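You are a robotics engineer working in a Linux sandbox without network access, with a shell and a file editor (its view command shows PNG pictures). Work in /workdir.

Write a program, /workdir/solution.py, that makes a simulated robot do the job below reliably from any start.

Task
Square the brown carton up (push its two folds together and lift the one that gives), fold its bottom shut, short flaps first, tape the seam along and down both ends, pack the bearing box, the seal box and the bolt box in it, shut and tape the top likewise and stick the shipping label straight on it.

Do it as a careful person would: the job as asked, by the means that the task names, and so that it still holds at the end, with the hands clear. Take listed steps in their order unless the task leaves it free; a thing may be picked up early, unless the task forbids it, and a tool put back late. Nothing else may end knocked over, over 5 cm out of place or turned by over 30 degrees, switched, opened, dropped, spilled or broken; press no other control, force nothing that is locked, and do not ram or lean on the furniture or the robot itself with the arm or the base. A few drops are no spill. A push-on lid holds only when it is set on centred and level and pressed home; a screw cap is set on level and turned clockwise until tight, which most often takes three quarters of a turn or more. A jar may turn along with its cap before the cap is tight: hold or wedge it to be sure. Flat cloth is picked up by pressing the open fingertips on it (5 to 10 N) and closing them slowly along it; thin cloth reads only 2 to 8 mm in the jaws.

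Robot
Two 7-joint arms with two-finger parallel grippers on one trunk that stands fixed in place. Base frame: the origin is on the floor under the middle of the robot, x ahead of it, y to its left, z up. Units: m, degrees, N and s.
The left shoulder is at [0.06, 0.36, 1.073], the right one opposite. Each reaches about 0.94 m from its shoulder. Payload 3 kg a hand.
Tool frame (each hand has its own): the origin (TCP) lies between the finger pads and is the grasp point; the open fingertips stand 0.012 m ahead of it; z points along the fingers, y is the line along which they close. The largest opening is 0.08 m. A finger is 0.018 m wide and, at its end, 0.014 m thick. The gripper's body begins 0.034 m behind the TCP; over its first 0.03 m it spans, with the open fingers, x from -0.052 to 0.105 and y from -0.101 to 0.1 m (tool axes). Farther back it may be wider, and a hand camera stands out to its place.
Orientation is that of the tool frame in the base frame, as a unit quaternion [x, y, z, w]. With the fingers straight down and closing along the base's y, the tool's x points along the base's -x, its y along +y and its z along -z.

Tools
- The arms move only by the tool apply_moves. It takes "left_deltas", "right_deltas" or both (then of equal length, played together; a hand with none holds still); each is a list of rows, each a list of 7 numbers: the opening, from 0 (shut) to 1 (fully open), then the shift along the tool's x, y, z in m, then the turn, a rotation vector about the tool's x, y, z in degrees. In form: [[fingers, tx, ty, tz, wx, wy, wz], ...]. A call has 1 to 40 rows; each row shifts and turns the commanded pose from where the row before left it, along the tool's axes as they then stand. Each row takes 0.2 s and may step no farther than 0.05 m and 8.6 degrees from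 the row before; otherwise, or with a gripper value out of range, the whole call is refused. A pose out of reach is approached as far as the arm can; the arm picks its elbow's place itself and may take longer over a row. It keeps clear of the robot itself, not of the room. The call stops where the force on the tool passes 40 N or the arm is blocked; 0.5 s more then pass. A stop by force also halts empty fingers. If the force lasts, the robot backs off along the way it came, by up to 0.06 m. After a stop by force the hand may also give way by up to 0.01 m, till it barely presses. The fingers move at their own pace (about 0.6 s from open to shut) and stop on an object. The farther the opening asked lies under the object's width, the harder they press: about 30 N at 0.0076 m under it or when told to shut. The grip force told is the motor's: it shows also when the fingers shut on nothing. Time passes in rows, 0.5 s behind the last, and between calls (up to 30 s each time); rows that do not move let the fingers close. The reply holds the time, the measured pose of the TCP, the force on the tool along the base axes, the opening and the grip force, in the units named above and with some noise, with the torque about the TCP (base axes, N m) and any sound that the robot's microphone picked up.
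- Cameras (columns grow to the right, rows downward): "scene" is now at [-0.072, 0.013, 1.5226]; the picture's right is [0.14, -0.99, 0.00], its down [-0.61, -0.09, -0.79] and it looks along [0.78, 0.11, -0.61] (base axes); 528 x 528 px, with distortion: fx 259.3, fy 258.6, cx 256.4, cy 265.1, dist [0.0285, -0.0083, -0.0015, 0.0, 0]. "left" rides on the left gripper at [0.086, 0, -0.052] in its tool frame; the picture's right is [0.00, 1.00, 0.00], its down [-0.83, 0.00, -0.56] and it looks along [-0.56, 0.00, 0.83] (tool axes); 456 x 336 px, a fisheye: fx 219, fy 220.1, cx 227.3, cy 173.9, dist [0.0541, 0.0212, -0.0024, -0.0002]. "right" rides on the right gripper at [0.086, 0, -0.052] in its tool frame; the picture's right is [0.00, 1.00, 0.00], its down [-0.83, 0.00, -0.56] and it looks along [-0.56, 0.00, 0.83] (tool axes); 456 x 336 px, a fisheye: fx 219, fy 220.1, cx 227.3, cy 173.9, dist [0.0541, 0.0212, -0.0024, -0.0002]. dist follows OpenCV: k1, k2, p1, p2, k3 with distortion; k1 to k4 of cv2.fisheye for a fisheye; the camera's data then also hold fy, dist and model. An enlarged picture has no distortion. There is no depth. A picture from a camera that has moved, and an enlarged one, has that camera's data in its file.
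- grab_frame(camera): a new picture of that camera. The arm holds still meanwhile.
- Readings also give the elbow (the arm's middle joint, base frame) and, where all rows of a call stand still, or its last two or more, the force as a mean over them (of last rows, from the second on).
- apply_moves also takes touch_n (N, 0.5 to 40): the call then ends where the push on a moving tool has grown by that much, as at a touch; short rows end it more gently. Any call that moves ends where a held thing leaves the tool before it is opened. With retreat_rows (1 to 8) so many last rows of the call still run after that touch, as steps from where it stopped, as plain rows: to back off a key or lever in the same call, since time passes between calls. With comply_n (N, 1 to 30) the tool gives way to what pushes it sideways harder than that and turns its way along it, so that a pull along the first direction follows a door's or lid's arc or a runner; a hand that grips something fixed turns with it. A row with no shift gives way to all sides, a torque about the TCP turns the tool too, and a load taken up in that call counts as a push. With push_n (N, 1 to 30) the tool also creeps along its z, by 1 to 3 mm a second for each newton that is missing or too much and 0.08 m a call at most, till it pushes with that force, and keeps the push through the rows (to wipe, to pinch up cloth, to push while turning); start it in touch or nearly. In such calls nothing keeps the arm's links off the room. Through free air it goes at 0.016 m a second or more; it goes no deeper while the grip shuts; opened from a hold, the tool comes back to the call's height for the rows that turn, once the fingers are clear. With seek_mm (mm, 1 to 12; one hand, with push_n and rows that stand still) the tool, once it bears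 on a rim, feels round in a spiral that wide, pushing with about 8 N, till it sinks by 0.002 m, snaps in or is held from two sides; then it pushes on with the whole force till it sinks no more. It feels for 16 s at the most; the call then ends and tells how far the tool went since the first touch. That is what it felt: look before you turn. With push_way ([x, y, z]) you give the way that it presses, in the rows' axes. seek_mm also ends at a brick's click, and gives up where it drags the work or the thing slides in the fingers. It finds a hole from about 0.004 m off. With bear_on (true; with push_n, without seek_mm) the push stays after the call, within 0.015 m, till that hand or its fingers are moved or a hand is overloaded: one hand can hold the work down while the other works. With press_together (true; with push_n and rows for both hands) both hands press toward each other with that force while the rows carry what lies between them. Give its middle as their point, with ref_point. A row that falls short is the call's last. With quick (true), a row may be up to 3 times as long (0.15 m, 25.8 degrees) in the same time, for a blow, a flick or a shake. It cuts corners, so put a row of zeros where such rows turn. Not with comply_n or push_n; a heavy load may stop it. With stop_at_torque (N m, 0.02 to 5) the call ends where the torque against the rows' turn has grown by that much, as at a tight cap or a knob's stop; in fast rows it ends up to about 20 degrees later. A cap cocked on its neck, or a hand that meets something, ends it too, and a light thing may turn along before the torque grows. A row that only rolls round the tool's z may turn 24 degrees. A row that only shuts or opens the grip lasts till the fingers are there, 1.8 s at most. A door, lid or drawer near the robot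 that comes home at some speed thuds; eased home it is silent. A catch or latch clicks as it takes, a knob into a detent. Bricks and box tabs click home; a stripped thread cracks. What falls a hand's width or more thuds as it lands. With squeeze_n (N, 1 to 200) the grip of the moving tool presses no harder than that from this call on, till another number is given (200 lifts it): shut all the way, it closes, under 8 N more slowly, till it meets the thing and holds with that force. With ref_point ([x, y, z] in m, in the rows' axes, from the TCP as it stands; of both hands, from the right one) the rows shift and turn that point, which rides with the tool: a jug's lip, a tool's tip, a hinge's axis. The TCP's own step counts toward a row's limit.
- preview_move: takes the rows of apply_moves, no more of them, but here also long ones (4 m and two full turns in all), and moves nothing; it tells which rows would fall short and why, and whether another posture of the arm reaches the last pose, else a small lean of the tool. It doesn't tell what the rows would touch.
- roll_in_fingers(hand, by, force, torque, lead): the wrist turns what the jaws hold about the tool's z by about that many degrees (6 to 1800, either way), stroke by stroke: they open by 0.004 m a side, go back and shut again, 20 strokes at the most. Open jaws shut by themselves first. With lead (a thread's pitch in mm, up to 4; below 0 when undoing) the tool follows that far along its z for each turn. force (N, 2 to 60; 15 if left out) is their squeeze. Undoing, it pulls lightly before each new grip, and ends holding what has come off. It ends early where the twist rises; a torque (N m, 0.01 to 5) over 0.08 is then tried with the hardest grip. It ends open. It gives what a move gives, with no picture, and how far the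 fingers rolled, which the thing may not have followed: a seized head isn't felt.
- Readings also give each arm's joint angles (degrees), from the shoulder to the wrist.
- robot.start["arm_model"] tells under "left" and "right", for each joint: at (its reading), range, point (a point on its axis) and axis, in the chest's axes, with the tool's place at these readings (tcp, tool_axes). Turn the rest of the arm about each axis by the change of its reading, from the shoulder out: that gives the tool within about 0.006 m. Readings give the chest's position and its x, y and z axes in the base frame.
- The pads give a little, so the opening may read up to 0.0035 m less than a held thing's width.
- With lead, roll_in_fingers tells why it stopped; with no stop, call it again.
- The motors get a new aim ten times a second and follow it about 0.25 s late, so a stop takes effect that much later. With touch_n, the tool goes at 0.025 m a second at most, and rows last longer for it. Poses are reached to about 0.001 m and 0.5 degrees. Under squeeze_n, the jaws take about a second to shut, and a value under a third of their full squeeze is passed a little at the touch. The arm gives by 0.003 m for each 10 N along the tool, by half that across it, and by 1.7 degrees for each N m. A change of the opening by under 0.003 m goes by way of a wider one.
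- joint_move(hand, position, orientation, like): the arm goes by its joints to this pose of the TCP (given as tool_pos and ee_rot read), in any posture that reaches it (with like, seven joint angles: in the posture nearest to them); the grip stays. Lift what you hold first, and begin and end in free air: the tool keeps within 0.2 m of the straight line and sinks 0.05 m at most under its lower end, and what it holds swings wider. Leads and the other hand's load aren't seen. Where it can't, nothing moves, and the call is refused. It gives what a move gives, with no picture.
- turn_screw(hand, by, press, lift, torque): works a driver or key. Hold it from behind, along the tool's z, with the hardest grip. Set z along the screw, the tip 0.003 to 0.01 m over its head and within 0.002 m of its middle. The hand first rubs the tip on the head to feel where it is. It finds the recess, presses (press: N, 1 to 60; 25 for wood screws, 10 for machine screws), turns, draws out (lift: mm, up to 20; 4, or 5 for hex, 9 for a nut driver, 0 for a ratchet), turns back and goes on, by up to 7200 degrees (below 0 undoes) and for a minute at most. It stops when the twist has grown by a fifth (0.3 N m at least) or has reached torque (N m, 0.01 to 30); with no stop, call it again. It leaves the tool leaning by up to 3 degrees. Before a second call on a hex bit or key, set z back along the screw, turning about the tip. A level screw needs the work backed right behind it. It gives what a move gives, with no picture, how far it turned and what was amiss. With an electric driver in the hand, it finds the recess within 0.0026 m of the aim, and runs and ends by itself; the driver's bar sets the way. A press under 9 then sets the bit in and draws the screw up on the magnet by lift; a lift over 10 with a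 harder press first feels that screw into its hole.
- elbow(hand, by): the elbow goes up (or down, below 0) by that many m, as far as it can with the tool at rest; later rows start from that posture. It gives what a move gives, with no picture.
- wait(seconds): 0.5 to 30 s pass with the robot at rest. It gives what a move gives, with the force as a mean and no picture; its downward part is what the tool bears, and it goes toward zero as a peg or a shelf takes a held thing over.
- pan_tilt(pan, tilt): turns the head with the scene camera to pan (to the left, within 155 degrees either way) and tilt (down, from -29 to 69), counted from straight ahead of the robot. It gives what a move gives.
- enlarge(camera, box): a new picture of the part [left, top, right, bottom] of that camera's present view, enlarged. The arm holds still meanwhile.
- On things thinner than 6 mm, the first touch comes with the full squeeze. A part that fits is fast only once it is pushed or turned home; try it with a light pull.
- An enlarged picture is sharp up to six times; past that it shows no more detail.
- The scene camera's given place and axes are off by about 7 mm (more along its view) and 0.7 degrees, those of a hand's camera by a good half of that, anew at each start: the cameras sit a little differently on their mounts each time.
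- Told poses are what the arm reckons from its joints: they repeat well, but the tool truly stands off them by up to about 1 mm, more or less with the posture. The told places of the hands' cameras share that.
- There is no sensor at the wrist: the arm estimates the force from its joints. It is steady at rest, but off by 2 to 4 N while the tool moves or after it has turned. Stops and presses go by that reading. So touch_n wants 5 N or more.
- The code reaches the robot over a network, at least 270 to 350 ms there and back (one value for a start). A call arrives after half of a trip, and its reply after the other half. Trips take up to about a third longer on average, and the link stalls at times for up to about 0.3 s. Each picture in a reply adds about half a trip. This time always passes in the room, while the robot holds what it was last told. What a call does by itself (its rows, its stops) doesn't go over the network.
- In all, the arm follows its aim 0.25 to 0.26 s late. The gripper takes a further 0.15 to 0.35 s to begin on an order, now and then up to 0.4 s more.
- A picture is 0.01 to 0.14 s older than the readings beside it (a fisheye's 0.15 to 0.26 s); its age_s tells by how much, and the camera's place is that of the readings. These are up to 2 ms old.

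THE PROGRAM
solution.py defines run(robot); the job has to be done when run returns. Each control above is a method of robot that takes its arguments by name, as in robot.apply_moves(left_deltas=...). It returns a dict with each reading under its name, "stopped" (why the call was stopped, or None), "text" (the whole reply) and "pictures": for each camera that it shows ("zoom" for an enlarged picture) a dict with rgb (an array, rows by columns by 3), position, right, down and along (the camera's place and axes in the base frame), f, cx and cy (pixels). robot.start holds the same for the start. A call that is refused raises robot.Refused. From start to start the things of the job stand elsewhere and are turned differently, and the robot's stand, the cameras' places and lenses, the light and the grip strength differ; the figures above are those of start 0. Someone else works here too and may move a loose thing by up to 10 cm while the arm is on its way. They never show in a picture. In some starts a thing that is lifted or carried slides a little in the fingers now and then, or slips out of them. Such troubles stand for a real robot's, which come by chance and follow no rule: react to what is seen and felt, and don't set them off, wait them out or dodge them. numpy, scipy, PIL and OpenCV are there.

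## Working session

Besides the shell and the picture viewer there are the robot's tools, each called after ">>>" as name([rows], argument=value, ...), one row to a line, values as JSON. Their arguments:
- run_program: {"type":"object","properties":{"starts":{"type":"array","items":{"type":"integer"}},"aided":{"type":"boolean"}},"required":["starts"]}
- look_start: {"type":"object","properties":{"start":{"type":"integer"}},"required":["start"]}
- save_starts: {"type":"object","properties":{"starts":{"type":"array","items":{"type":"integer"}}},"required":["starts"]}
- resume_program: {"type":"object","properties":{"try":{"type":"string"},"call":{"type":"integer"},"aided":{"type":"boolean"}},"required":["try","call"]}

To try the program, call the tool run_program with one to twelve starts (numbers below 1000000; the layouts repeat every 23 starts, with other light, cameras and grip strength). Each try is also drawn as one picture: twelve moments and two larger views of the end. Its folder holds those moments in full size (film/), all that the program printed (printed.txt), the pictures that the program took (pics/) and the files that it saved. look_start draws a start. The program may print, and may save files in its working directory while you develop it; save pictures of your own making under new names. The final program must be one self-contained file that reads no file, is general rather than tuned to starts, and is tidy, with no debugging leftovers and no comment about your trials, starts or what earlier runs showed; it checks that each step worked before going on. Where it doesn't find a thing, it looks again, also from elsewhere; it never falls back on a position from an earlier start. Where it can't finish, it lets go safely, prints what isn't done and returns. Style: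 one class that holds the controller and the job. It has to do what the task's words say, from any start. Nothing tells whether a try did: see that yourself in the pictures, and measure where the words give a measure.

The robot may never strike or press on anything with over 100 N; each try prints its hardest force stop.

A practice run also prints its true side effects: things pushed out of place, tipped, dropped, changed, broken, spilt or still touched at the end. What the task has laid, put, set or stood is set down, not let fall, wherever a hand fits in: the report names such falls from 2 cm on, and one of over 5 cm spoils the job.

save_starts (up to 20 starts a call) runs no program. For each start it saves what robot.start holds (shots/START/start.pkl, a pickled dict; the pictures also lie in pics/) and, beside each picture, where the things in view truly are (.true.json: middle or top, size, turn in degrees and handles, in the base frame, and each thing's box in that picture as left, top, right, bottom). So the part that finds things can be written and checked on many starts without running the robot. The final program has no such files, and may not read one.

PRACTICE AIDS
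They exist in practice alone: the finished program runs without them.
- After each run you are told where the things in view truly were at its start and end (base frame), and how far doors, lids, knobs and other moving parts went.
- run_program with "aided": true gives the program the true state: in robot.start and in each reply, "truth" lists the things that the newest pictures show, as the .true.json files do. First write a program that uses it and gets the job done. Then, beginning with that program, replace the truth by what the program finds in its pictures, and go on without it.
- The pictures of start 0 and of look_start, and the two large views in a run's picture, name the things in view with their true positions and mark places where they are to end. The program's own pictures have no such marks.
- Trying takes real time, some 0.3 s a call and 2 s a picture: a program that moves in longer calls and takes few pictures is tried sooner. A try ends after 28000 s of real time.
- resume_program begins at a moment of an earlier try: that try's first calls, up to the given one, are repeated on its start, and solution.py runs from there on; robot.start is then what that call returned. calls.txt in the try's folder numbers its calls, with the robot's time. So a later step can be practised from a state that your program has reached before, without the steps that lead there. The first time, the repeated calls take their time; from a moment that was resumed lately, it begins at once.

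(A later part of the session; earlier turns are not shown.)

```bash
cd /workdir; ls; ls dev; cat mk.sh lg.sh last.sh dryrun.sh
```

```text
__pycache__
dev
dryrun.sh
last.sh
lg.sh
mk.sh
mont.py
pics
runs
shots
solution.py
start0
summ.py
box.py
dry.py
e1.py
e10.py
e11.py
e12.py
e13.py
e14.py
e15.py
e16.py
e17.py
e18.py
e19.py
e2.py
e20.py
e21.py
e22.py
e23.py
e24.py
e25.py
e26.py
e27.py
e3.py
e4.py
e5.py
e6.py
e7.py
e8.py
e9.py
gun.py
kin.py
layouts.py
lib.py
p1.py
p2.py
p3.py
p4.py
p5.py
p6.py
p7.py
p8.py
plan.py
sq.py
sq2.py
viz.py
#!/bin/bash
cat /workdir/dev/lib.py "$@" > /workdir/solution.py; python3 -m py_compile /workdir/solution.py
#!/bin/bash
cd $(/workdir/last.sh $2); cat log.txt | cut -c1-${1:-220}; tail -5 printed.txt | grep -i -B3 -A3 error
#!/bin/bash
ls -d /workdir/runs/*/ | sort -V | tail -${1:-1} | head -1
#!/bin/bash
# dryrun.sh "qleft" "qright": runs solution.py on the kinematic stand-in
cd /tmp; python3 - "$@" <<'P'
import sys,runpy; sys.path.insert(0,'/workdir/dev'); import dry
q={h:eval(a) for h,a in zip(('left','right'),sys.argv[1:])} or None
try: runpy.run_path('/workdir/solution.py')['run'](dry.Dry(q))
finally: print(open('log.txt').read())
P
```

```bash
cd /workdir; cat dev/lib.py dev/box.py dev/gun.py dev/sq2.py
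```

```text
import numpy as np, cv2, math, json, pickle
from scipy.spatial.transform import Rotation as Rot
np.set_printoptions(precision=4, suppress=True, linewidth=150)
A = lambda *a: np.array(a, float)
def unit(v): v=np.asarray(v,float); return v/np.linalg.norm(v)
def rot(axis,deg): return Rot.from_rotvec(unit(axis)*math.radians(deg)).as_matrix()
X,Y,Z=np.eye(3)
DOWN=np.array([[-1.,0,0],[0,1,0],[0,0,-1]])
def down(yaw=0): return rot(Z,yaw)@DOWN
def frame(z,y):
    z=unit(z); y=unit(np.asarray(y,float)-z*np.dot(y,z)); return np.column_stack([np.cross(y,z),y,z])
CAM_P=A(0.086,0,-0.052); CAM_R=np.column_stack([A(0,1,0),unit(A(-0.827,0,-0.562)),unit(A(-0.562,0,0.827))])
def cam_pose(eye,target,up):
    a=unit(np.asarray(target)-eye); d=unit(-np.asarray(up,float)+a*np.dot(up,a)); r=np.cross(d,a)
    R=np.column_stack([r,d,a])@CAM_R.T
    return np.asarray(eye)-R@CAM_P,R
class B:
    def __init__(s,robot):
        s.r=robot; s.last=robot.start; s.g={h:min(1,robot.start[h+'_opening']/0.08) for h in('left','right')}
        s.truth={}; s.upd(robot.start); s.cmd={h:s.meas(h) for h in('left','right')}
    def upd(s,r):
        if 'left_tool_pos' in r: s.last=r
        tr=r.get('truth')
        if tr:
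            for t in (tr['things'] if isinstance(tr,dict) else tr): s.truth[t['name']]=t
        return r
    def pose(s,h): return s.cmd[h]
    def meas(s,h): return np.array(s.last[h+'_tool_pos']),Rot.from_quat(s.last[h+'_ee_rot']).as_matrix()
    def F(s,h): return np.array(s.last[h+'_force'])
    def path(s,start,goal,n):
        (p0,R0),(p1,R1)=start,goal
        w=Rot.from_matrix(R0.T@R1).as_rotvec()
        return [(p0+(p1-p0)*k/n,R0@Rot.from_rotvec(w*k/n).as_matrix()) for k in range(1,n+1)]
    def nsteps(s,a,b,v,w):
        return max(1,math.ceil(np.linalg.norm(b[0]-a[0])/v-1e-6),math.ceil(math.degrees(Rot.from_matrix(a[1].T@b[1]).magnitude())/w-1e-6))
    def play(s,paths,grips={},**kw):
        n=max(len(p) for p in paths.values()); 
        for h,g in grips.items():
            if g is not None: s.g[h]=g
        rows={}
        for h,P in paths.items():
            p,R=s.pose(h); rows[h]=[]
            for q,Q in list(P)+[P[-1]]*(n-len(P)):
                rows[h].append([float(s.g[h]),*map(float,R.T@(q-p)),*map(float,Rot.from_matrix(R.T@Q).as_rotvec(degrees=True))]); p,R=q,Q
        for i in range(0,n,40):
            r=s.upd(s.r.apply_moves(**{h+'_deltas':rows[h][i:i+40] for h in rows},**kw))
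            for h,P in paths.items(): s.cmd[h]=P[min(len(P),i+40)-1]
            extra=[l for l in r['text'].split('\n') if not l.startswith(('t:','left_','right_','left joints','right joints','chest','head'))]
            extra=[l for l in extra if l and not l.startswith('stops so far')]
            if extra: print('   TEXT',extra); s.arms()
            s.ymax=max(getattr(s,'ymax',0),r['left_elbow'][1])
            if r['stopped']:
                s.cmd={h:s.meas(h) for h in s.cmd}; break
            if 'out of reach' in r['text']: raise RuntimeError('reach '+str(r['left_joint angles'])+str(r['right_joint angles']))
        return r
    def go(s,left=None,right=None,v=0.04,w=8,gl=None,gr=None,**kw):
        way={h:(g if isinstance(g,list) else [g]) for h,g in(('left',left),('right',right)) if g is not None}
        cur={h:s.pose(h) for h in way}; paths={h:[] for h in way}
        for i in range(max(len(x) for x in way.values())):
            goal={}
            for h in way:
                g=way[h][min(i,len(way[h])-1)]
                goal[h]=(np.asarray(g[0],float),g[1]) if isinstance(g,tuple) else (np.asarray(g,float),cur[h][1])
            n=max(s.nsteps(cur[h],goal[h],v,w) for h in way)
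            for h in way: paths[h]+=s.path(cur[h],goal[h],n)
            cur=goal
        return s.play(paths,{'left':gl,'right':gr},**kw)
    def grip(s,h,g,n=1,**kw):
        s.g[h]=g
        return s.upd(s.r.apply_moves(**{h+'_deltas':[[g,0,0,0,0,0,0]]*n},**kw))
    def jm(s,h,p,R,like=None):
        kw={'like':list(map(float,like))} if like is not None else {}
        r=s.upd(s.r.joint_move(hand=h,position=list(map(float,p)),orientation=list(map(float,Rot.from_matrix(R).as_quat())),**kw)); s.cmd[h]=s.meas(h); return r
    def project(s,pic,P):
        d=np.asarray(P,float)-pic['position']; x,y,z=d@pic['right'],d@pic['down'],d@pic['along']
        if pic.get('model')=='fisheye':
            r=np.hypot(x,y); th=np.arctan2(r,z); k=pic['dist']; td=th*(1+k[0]*th**2+k[1]*th**4+k[2]*th**6+k[3]*th**8)
            a,b=x/r*td,y/r*td
        else:
            a,b=x/z,y/z
            if 'dist' in pic:
                k=pic['dist']; r2=a*a+b*b; f=1+k[0]*r2+k[1]*r2*r2
                a,b=a*f+2*k[2]*a*b+k[3]*(r2+2*a*a),b*f+k[2]*(r2+2*b*b)+2*k[3]*a*b
        return np.stack([pic['cx']+pic['f']*a,pic['cy']+pic.get('fy',pic['f'])*b],-1)
    def frame_(s,cam): return s.upd(s.r.grab_frame(camera=cam))['pictures'][cam]
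    def zoom(s,cam,box): return s.upd(s.r.enlarge(camera=cam,box=[int(x) for x in box]))['pictures']['zoom']
    def hzoom(s,cam,P,half=70):
        p,R=s.meas(cam); Rc=R@CAM_R; pic=dict(position=p+R@CAM_P,right=Rc[:,0],down=Rc[:,1],along=Rc[:,2],model='fisheye',dist=[0.05,0.02,0,0],cx=227,cy=172,f=219)
        u,v=s.project(pic,P); u=np.clip(u,half,456-half); v=np.clip(v,half,336-half)
        if not hasattr(type(s.r),'report'): return s.zoom(cam,[u-half,v-half,u+half,v+half])
    def scene_zoom(s,P,half=60):
        if hasattr(type(s.r),'report'): return
        if not hasattr(s,'sc'): s.sc=s.r.start.get('pictures',{}).get('scene') or s.frame_('scene')
        u,v=np.clip(s.project(s.sc,P),half,528-half); return s.zoom('scene',[u-half,v-half,u+half,v+half])
    def show(s,tag='',hs=('left','right')):
        L=s.last
        print(tag,'t',L['t'],*[f"| {h[0]} p{np.array(L[h+'_tool_pos'])} e{np.round((np.array(L[h+'_tool_pos'])-s.cmd[h][0])*1000,1)} F{np.array(L[h+'_force'])} o{L[h+'_opening']}" for h in hs])
    def arms(s,tag=''): print('   ',tag,*[f"{h[0]} q{np.round(s.last[h+'_joint angles']).astype(int)} el{np.array(s.last[h+'_elbow'])}" for h in('left','right')])
    def carton(s):
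        T=s.truth; g=lambda n:T.get('brown carton '+n,{}).get('now')
        print('    walls',g('left wall'),g('right wall'),'bot LRFB',[g(f'{w} bottom flap') for w in('left','right','front','back')],'top',[g(f'{w} top flap') for w in('left','right','front','back')],[T.get('brown carton',{}).get(k) for k in('centre','yaw','tilt')])
_LOG=[]
def log(*a):
    _LOG.append(' '.join(str(x) for x in a)); open('log.txt','w').write('\n'.join(_LOG)+'\n')
print=log
L,W,H,FL,TH=0.21,0.15,0.101,0.075,0.0036
def play2(b,P,**kw): return b.play({'left':[p[0] for p in P],'right':[p[1] for p in P]},**kw)
def tip_pose(tip,R,edge=(0,0)):
    """pose that puts a point of the fingertip's end face (edge: tool x, y) at tip"""
    return np.asarray(tip,float)-R@A(edge[0],edge[1],0.012),R
def clamp(c,e,up,half,lean=45):
    """both hands on the walls at c+-e*half (left at +e); up: where the wrists go in the wall's plane"""
    out=[]
    for s in(1,-1):
        o=s*e; z=-(o*math.sin(math.radians(lean))+up*math.cos(math.radians(lean))); xx=o*math.cos(math.radians(lean))-up*math.sin(math.radians(lean))
        R=np.column_stack([xx,np.cross(z,xx),z]); out.append(tip_pose(c+o*half,R,(-0.009,0)))
    return out
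def flap_pose(hinge,o,f,r,lean,side,gap=0.0):
    """shut fingers on a flap (hinge middle, o: outward, f: fold angle); closing axis in the sweep plane, camera toward side"""
    fr=math.radians(f); d=-o*math.sin(fr)+Z*math.cos(fr); n=o*math.cos(fr)+Z*math.sin(fr)
    z=-(o*math.sin(math.radians(lean))+Z*math.cos(math.radians(lean))); R=np.column_stack([side,np.cross(z,side),z])
    return tip_pose(hinge+d*r+n*(TH+gap+0.014*abs(R[:,1]@n)),R)
def hv(psi): return A(math.cos(math.radians(psi)),math.sin(math.radians(psi)),0)
def go2(b,P,**kw):
    if isinstance(P[0],list): return b.go(left=[p[0] for p in P],right=[p[1] for p in P],**kw)
    return b.go(left=P[0],right=P[1],**kw)
def chk(b,tag):
    if hasattr(type(b.r),'report'): print(b.r.report(tag))
    else: b.show(tag); b.carton()
def swing(b,c0,p0,c1,p1,ztop):
    """right hand pinches the near long flap and slides the carton round"""
    P=lambda c,p,dz=0:(A(c[0],c[1],ztop+FL-0.015+dz)-hv(p)*(W/2+TH/2),down(p+90))
    b.go(right=P(c0,p0,0.07),gr=0.5); b.go(right=P(c0,p0),v=0.02); b.grip('right',0)
    b.go(right=[P(c0+(c1-c0)*k,p0+(p1-p0)*k,0.001) for k in np.linspace(0,1,13)],v=0.01); b.grip('right',0.5); b.go(right=P(c1,p1,0.07))
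def lean_R(o,lean):
    """camera toward o, wrist leaning toward o"""
    l=math.radians(lean); z=-(o*math.sin(l)+Z*math.cos(l)); x=o*math.cos(l)-Z*math.sin(l); return np.column_stack([x,np.cross(z,x),z])
def pad_pose(hinge,o,f,r,lean,gap=0.0):
    fr=math.radians(f); d=-o*math.sin(fr)+Z*math.cos(fr); n=o*math.cos(fr)+Z*math.sin(fr); R=lean_R(o,lean)
    return tip_pose(hinge+d*r+n*(TH+gap+0.009*abs(R[:,0]@n)),R)
def edge_pose(hinge,o,f,lean,over=0.0,xoff=0.0):
    """end faces of the open fingers on the outer corner of a flap's free edge"""
    fr=math.radians(f); d=-o*math.sin(fr)+Z*math.cos(fr); n=o*math.cos(fr)+Z*math.sin(fr)
    return tip_pose(hinge+d*(FL-over)+n*TH,lean_R(o,lean),(xoff,0))
def true_carton(b):
    if type(b.r).__name__=='Dry': return A(0.66,-0.07,0.866),65
    T=b.truth['brown carton']; psi=T['yaw']+90
    return A(*T['centre'])+hv(psi)*0.0768,psi
ROLLER=A(-0.175,-0.033,0)
def gun_pose(c,n,w,th):
    """roller centre c, n: direction into the surface, w: from gun toward wrist, th: lean"""
    u=rot(w,-th)@unit(n); v=np.cross(w,u); R=np.column_stack([-u,v,-np.asarray(w,float)])
    return np.asarray(c,float)-R@ROLLER,R
def pick_gun(b,H0=A(0.665,-0.389,0.769),yaw=10):
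    for k in range(3):
        R=down(yaw); H=H0-R[:,0]*0.055
        b.go(right=[(H+A(0,0,0.12),R)],gr=1)
        b.go(right=(H,R),v=0.015); b.grip('right',0); b.go(right=H+A(0,0,0.2),v=0.03)
        b.upd(b.r.wait(seconds=1)); print("pick",b.last["right_opening"],b.last["right_grip_force"],b.F("right"),b.last["right_torque"],b.truth["blue tape gun"])
        if b.last['right_opening']>0.015: return
        b.frame_('right'); g=b.truth['blue tape gun']; print(g); H0=A(*g['handles'][0]); yaw=g['yaw']
L,W=0.21,0.15
def level(a):
    ar=math.radians(a); return math.degrees(math.atan2(L*math.sin(ar),W+L*math.cos(ar)))
def corners(a,rho,yM):
    c=A(-W*math.cos(math.radians(rho)),W*math.sin(math.radians(rho))); aa=A(L*math.cos(math.radians(a-rho)),L*math.sin(math.radians(a-rho)))
    b=A(yM-(c[0]+aa[0])/2,0.7436); return b+aa,b,b+c
def pinch(a,rho,x,yM,pre,tl=0,tr=0,lift=0):
    pa,pb,pc=corners(a,rho,yM); d=unit(pa-pc); e=0.0036*math.sin(math.radians(a)/2)-0.0005-pre
    pa=pa+d*e; pc=pc-d*e
    RL=rot(X,-tl)@down(-90); RR=rot(X,tr)@down(90); zt=np.interp(a,[5,30],[0.0045,0.0])
    pL=A(x,pa[0],pa[1]+lift)-RL@A(-0.009,0,zt); pR=A(x,pc[0],pc[1]+lift)-RR@A(-0.009,0,zt)
    pL[2]=max(pL[2],0.753); pR[2]=max(pR[2],0.753)
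    return (pL,RL),(pR,RR)
PRE=lambda a:np.interp(a,[2,6,12,25,45],[0.016,0.016,0.011,0.007,0.003])
def opening(a,x,yM,pre=None):
    return pinch(a,level(a)*np.interp(a,[12,45],[0,1]),x,yM,PRE(a) if pre is None else pre,np.interp(a,[40,110],[0,25]),np.interp(a,[60,110],[0,10]),np.interp(a,[12,45],[0,0.004]))
def play2(b,P,**kw): return b.play({'left':[p[0] for p in P],'right':[p[1] for p in P]},**kw)
def square(b,x,yM,top=100):
    b.go(right=(A(x,yM-0.2,0.85),down(90)),left=(A(x,yM+0.2,0.85),down(-90)),gl=0.6,gr=0.6)
    l,r=opening(2,x,yM,-0.006)
    b.go(left=l[0]+A(0,0,0.01),right=r[0]+A(0,0,0.01),v=0.02); b.go(left=l,right=r,v=0.003)
    l,r=opening(2,x,yM); b.go(left=l,right=r,v=0.004)
    play2(b,[opening(a,x,yM) for a in [*range(3,12),*range(12,top+1,3)]])
```

```bash
cd /workdir; for f in e16 e17 e19 e20 e22 e23; do echo "#### $f"; cat dev/$f.py; done
```

```text
#### e16
def run(robot):
    b=B(robot); c=A(0.660,-0.071,0.866); psi=65; h=hv(psi); t=np.cross(Z,h); zt=0.9165; real=type(robot).__name__!='Dry'
    hz=A(c[0],c[1],zt); b.arms()
    near=lambda f,r,gap=0:pad_pose(hz-h*W/2,-h,f,r,36,gap)
    ne=lambda f,ov:edge_pose(hz-h*W/2,-h,f,30,ov)
    far=lambda f,r,gap=0:pad_pose(hz+h*W/2,h,f,r,30,gap)
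    Rl=lean_R(h,0); hold=hz+h*0.047+Z*0.011
    p,R=ne(0,-0.008)
    b.go(left=(hold+Z*0.1,Rl),right=(p+Z*0.08,R),gl=1,gr=1); chk(b,'above')
    b.go(left=hold+Z*0.05,right=(p,R)); b.go(left=hold,v=0.01); chk(b,'short held')
    f0=0
    for f in(0,5,10,20,35,50,65,80):
        fs=np.linspace(f0,f,5)[1:]
        b.play({'right':[ne(x,np.interp(x,[0,35,65],[0.002,0.003,0.005])) for x in fs],'left':[(hold-Z*np.interp(x,[0,30],[0,0.006]),Rl) for x in fs]}); chk(b,f'near {f}'); f0=f
    if real: b.scene_zoom(c+Z*0.05,60)
#### e17
def run(robot):
    b=B(robot); c=A(0.665,-0.073,0.866); psi=64; h=hv(psi); t=np.cross(Z,h); zt=0.9165; real=type(robot).__name__!='Dry'
    hz=A(c[0],c[1],zt); b.arms()
    near=lambda f,r,gap=0:pad_pose(hz-h*W/2,-h,f,r,40,gap)
    fe=lambda f,ov:edge_pose(hz+h*W/2,h,f,np.interp(f,[50,90],[30,8]),ov)
    b.go(right=near(84,0.04),v=0.01); chk(b,'near back')
    p,R=fe(0,-0.008); hold=b.pose('left')[0]
    b.go(left=[hold+Z*0.1,(p+Z*0.02,R),(p,R)]); b.go(right=near(92,0.04)); chk(b,'at far')
    f0=0
    for f in(0,10,35,65,80,92):
        fs=np.linspace(f0,f,5)[1:]
        b.play({'left':[fe(x,np.interp(x,[0,35,65,90],[0.003,0.003,0.005,0.0])) for x in fs]}); chk(b,f'far {f}'); f0=f
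    if real: b.scene_zoom(c+Z*0.05,60)
    b.go(right=[b.pose('right')[0]+Z*0.08-h*0.05,(A(0.6,-0.36,1.05),down(10))]); chk(b,'right off')
    z=TH-0.003
    b.go(left=tip_pose(hz+Z*z,lean_R(h,0)),gl=0.0,v=0.01); b.grip('left',0); chk(b,'shut')
    b.go(left=tip_pose(hz+Z*z+t*0.05,lean_R(t,0)),v=0.01); chk(b,'twisted')
    b.go(left=tip_pose(hz+Z*z+t*0.07,lean_R(t,25),(0.009,0)),v=0.01); chk(b,'long held')
    if real: b.scene_zoom(c+Z*0.05,60)
#### e19
def run(robot):
    b=B(robot); c=A(0.6637,-0.078,0.866); psi=64; h=hv(psi); t=np.cross(Z,h); zt=0.9165; real=type(robot).__name__!='Dry'
    hz=A(c[0],c[1],zt); b.arms()
    b.go(left=b.pose('left')[0]+Z*0.06+h*0.03,right=b.pose('right')[0]+Z*0.07-h*0.04,v=0.02); chk(b,'free')
    Rh=lean_R(t,20); p,_=tip_pose(hz+t*0.075+Z*(TH-0.005),Rh,(0.009,0))
    b.go(left=[b.pose('left')[0]+Z*0.03,(p+Z*0.1,Rh)],right=(A(0.6,-0.36,1.05),down(10)),gl=0.6); chk(b,'above')
    b.go(left=p,v=0.01); chk(b,'long held')
    if real: b.scene_zoom(c+Z*0.05,60)
    b.upd(robot.elbow(hand='right',by=0.1))
    R=down(10); Hd=A(0.665,-0.389,0.769)-R[:,0]*0.060
    b.go(right=[(Hd+A(0,0,0.12),R)],gr=0.7)
    b.go(right=(Hd,R),v=0.015); b.grip('right',0); b.go(right=[Hd+A(0,0,0.005),Hd+A(0,0,0.02),Hd+A(0,0,0.1)],v=0.01); chk(b,'picked')
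    G=lambda s,z,f:gun_pose(hz+t*s+Z*z,-Z,-h,f)
    R1=G(0,0,-90)[1]
    b.go(right=(A(0.70,-0.32,1.03),R1),v=0.015,w=5); chk(b,'rolled')
    b.go(right=[(A(0.72,-0.28,1.08),G(0,0,-45)[1]),(A(0.74,-0.24,1.08),G(0,0,0)[1]),G(-0.15,-0.045,40)]); chk(b,'upright')
    if real: b.scene_zoom(c+Z*0.05-t*0.12,70); b.frame_('right')
    else:
      K=A([-0.15,-0.045,40],[-0.12,-0.045,40],[-0.12,0,40],[-0.11,0.012,30],[0,0.012,0],[0.04,0.012,0])
      for k in K: b.go(right=G(*k)); chk(b,str(k))
      b.go(left=(A(0.6,0.3,1.1),down(-10)))
      for k in A([0.11,0.012,-30],[0.12,0,-40],[0.12,-0.06,-60],[0.13,-0.06,-30]): b.go(right=G(*k)); chk(b,str(k))
#### e20
def run(robot):
    b=B(robot); c=A(0.679,-0.061,0.866); psi=62; h=hv(psi); t=np.cross(Z,h); zt=0.9165; real=type(robot).__name__!='Dry'
    hz=A(c[0],c[1],zt); b.arms()
    if real: b.cmd['left']=(b.cmd['left'][0]-A(-0.0008,-0.003,0.0082),b.cmd['left'][1]); b.cmd['right']=(b.cmd['right'][0]+Z*0.002,b.cmd['right'][1])
    b.g['right']=0
    Rh=lean_R(t,20); p,_=tip_pose(hz+t*0.08+Z*(TH-0.006),Rh,(0.009,0))
    b.go(left=b.pose('left')[0]+Z*0.07,v=0.02); b.go(left=(p+Z*0.06,Rh),gl=0.45); b.go(left=p,v=0.01); chk(b,'long held')
    G=lambda s,z,f:gun_pose(hz+t*s+Z*z,-Z,-h,f)
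    b.go(right=G(-0.135,-0.045,40)); chk(b,'near wall')
    for k in A([-0.121,-0.045,40],[-0.117,-0.045,40],[-0.117,-0.02,40],[-0.117,0.0,40],[-0.113,0.009,35],[-0.105,0.012,30],[-0.06,0.012,10],[0,0.012,0]):
        b.go(right=G(*k),v=0.005,w=3); chk(b,str(k))
    if real:
        b.scene_zoom(c+Z*0.05-t*0.08,45)
#### e22
def run(robot):
    b=B(robot); c=A(0.679,-0.061,0.866); psi=62; h=hv(psi); t=np.cross(Z,h); zt=0.9165; real=type(robot).__name__!='Dry'
    hz=A(c[0],c[1],zt); b.arms()
    G=lambda s,z,f:gun_pose(hz+t*s+Z*z,-Z,-h,f)
    if real: b.cmd['right']=G(0,0.012,0)
    b.g['right']=0
    p,R=tip_pose(A(0.669,-0.076,zt)+hv(64)*0.062+Z*(TH-0.006),lean_R(hv(64),35),(0.009,0))
    b.go(left=[(p+h*0.15+Z*0.12,R),(p+h*0.02+Z*0.03,R)],gl=1); b.go(left=p,v=0.01); chk(b,'left holds')
    s0=0.105+0.0045
    for k in A([0.05,0.012,-15],[0.10,0.012,-30],[s0+0.002,0.008,-40],[s0+0.007,0.0,-48],[s0+0.007,-0.025,-52],[s0+0.007,-0.05,-52]):
        b.go(right=G(*k),v=0.005,w=3); chk(b,str(k))
    if real: b.zoom('left',[0,0,456,336])
    for k in A([s0+0.009,-0.05,-42],[s0+0.011,-0.05,-36],[s0+0.013,-0.05,-30],[s0+0.016,-0.05,-22],[s0+0.05,-0.04,-22]):
        b.go(right=G(*k),v=0.005,w=3); chk(b,str(k))
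    b.go(right=G(0.2,0.02,-22)); chk(b,'away')
    b.go(right=G(0.1,0.1,0)); b.go(right=G(-0.1,0.1,0));chk(b,'away')
    if real: b.scene_zoom(c+Z*0.03+t*0.08,45)
#### e23
def run(robot):
    b=B(robot); c=A(0.679,-0.061,0.866); psi=62; h=hv(psi); t=np.cross(Z,h); zt=0.9165; real=type(robot).__name__!='Dry'
    hz=A(c[0],c[1],zt); b.arms()
    G=lambda s,z,f:gun_pose(hz+t*s+Z*(z-0.0035),-Z,-h,f)
    s0=0.105+0.0045
    b.cmd['right']=G(s0+0.002,0.0115,-40); b.cmd['right']=(b.cmd['right'][0]+A(0.001,-0.001,0.0035),b.cmd['right'][1]); b.g['right']=0
    G=lambda s,z,f:gun_pose(hz+t*s+Z*z,-Z,-h,f)
    p,R=tip_pose(A(0.669,-0.076,zt)+hv(64)*0.062+Z*(TH-0.006),lean_R(hv(64),35),(0.009,0)); b.cmd['left']=(p,R)
    b.go(left=p-Z*0.004); b.show('left')
    K=[[s0+0.016,0.008,-50],[s0+0.016,-0.012,-60]]+[[s0+d,-0.012,-60] for d in(0.012,0.010,0.008,0.006,0.004)]+[[s0+0.004,z,-60] for z in np.arange(-0.02,-0.081,-0.008)]
    for k in A(*K,[s0+0.006,-0.055,-56],[s0+0.008,-0.055,-40],[s0+0.05,-0.04,-40]):
        b.go(right=G(*k),v=0.005,w=3); b.show(str(k))
    b.go(right=G(0.2,0.02,-22)); chk(b,'away')
    b.go(right=G(0.1,0.1,0)); b.go(right=G(-0.1,0.1,0));chk(b,'away')
    if real: b.scene_zoom(c+Z*0.03+t*0.08,45)
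```

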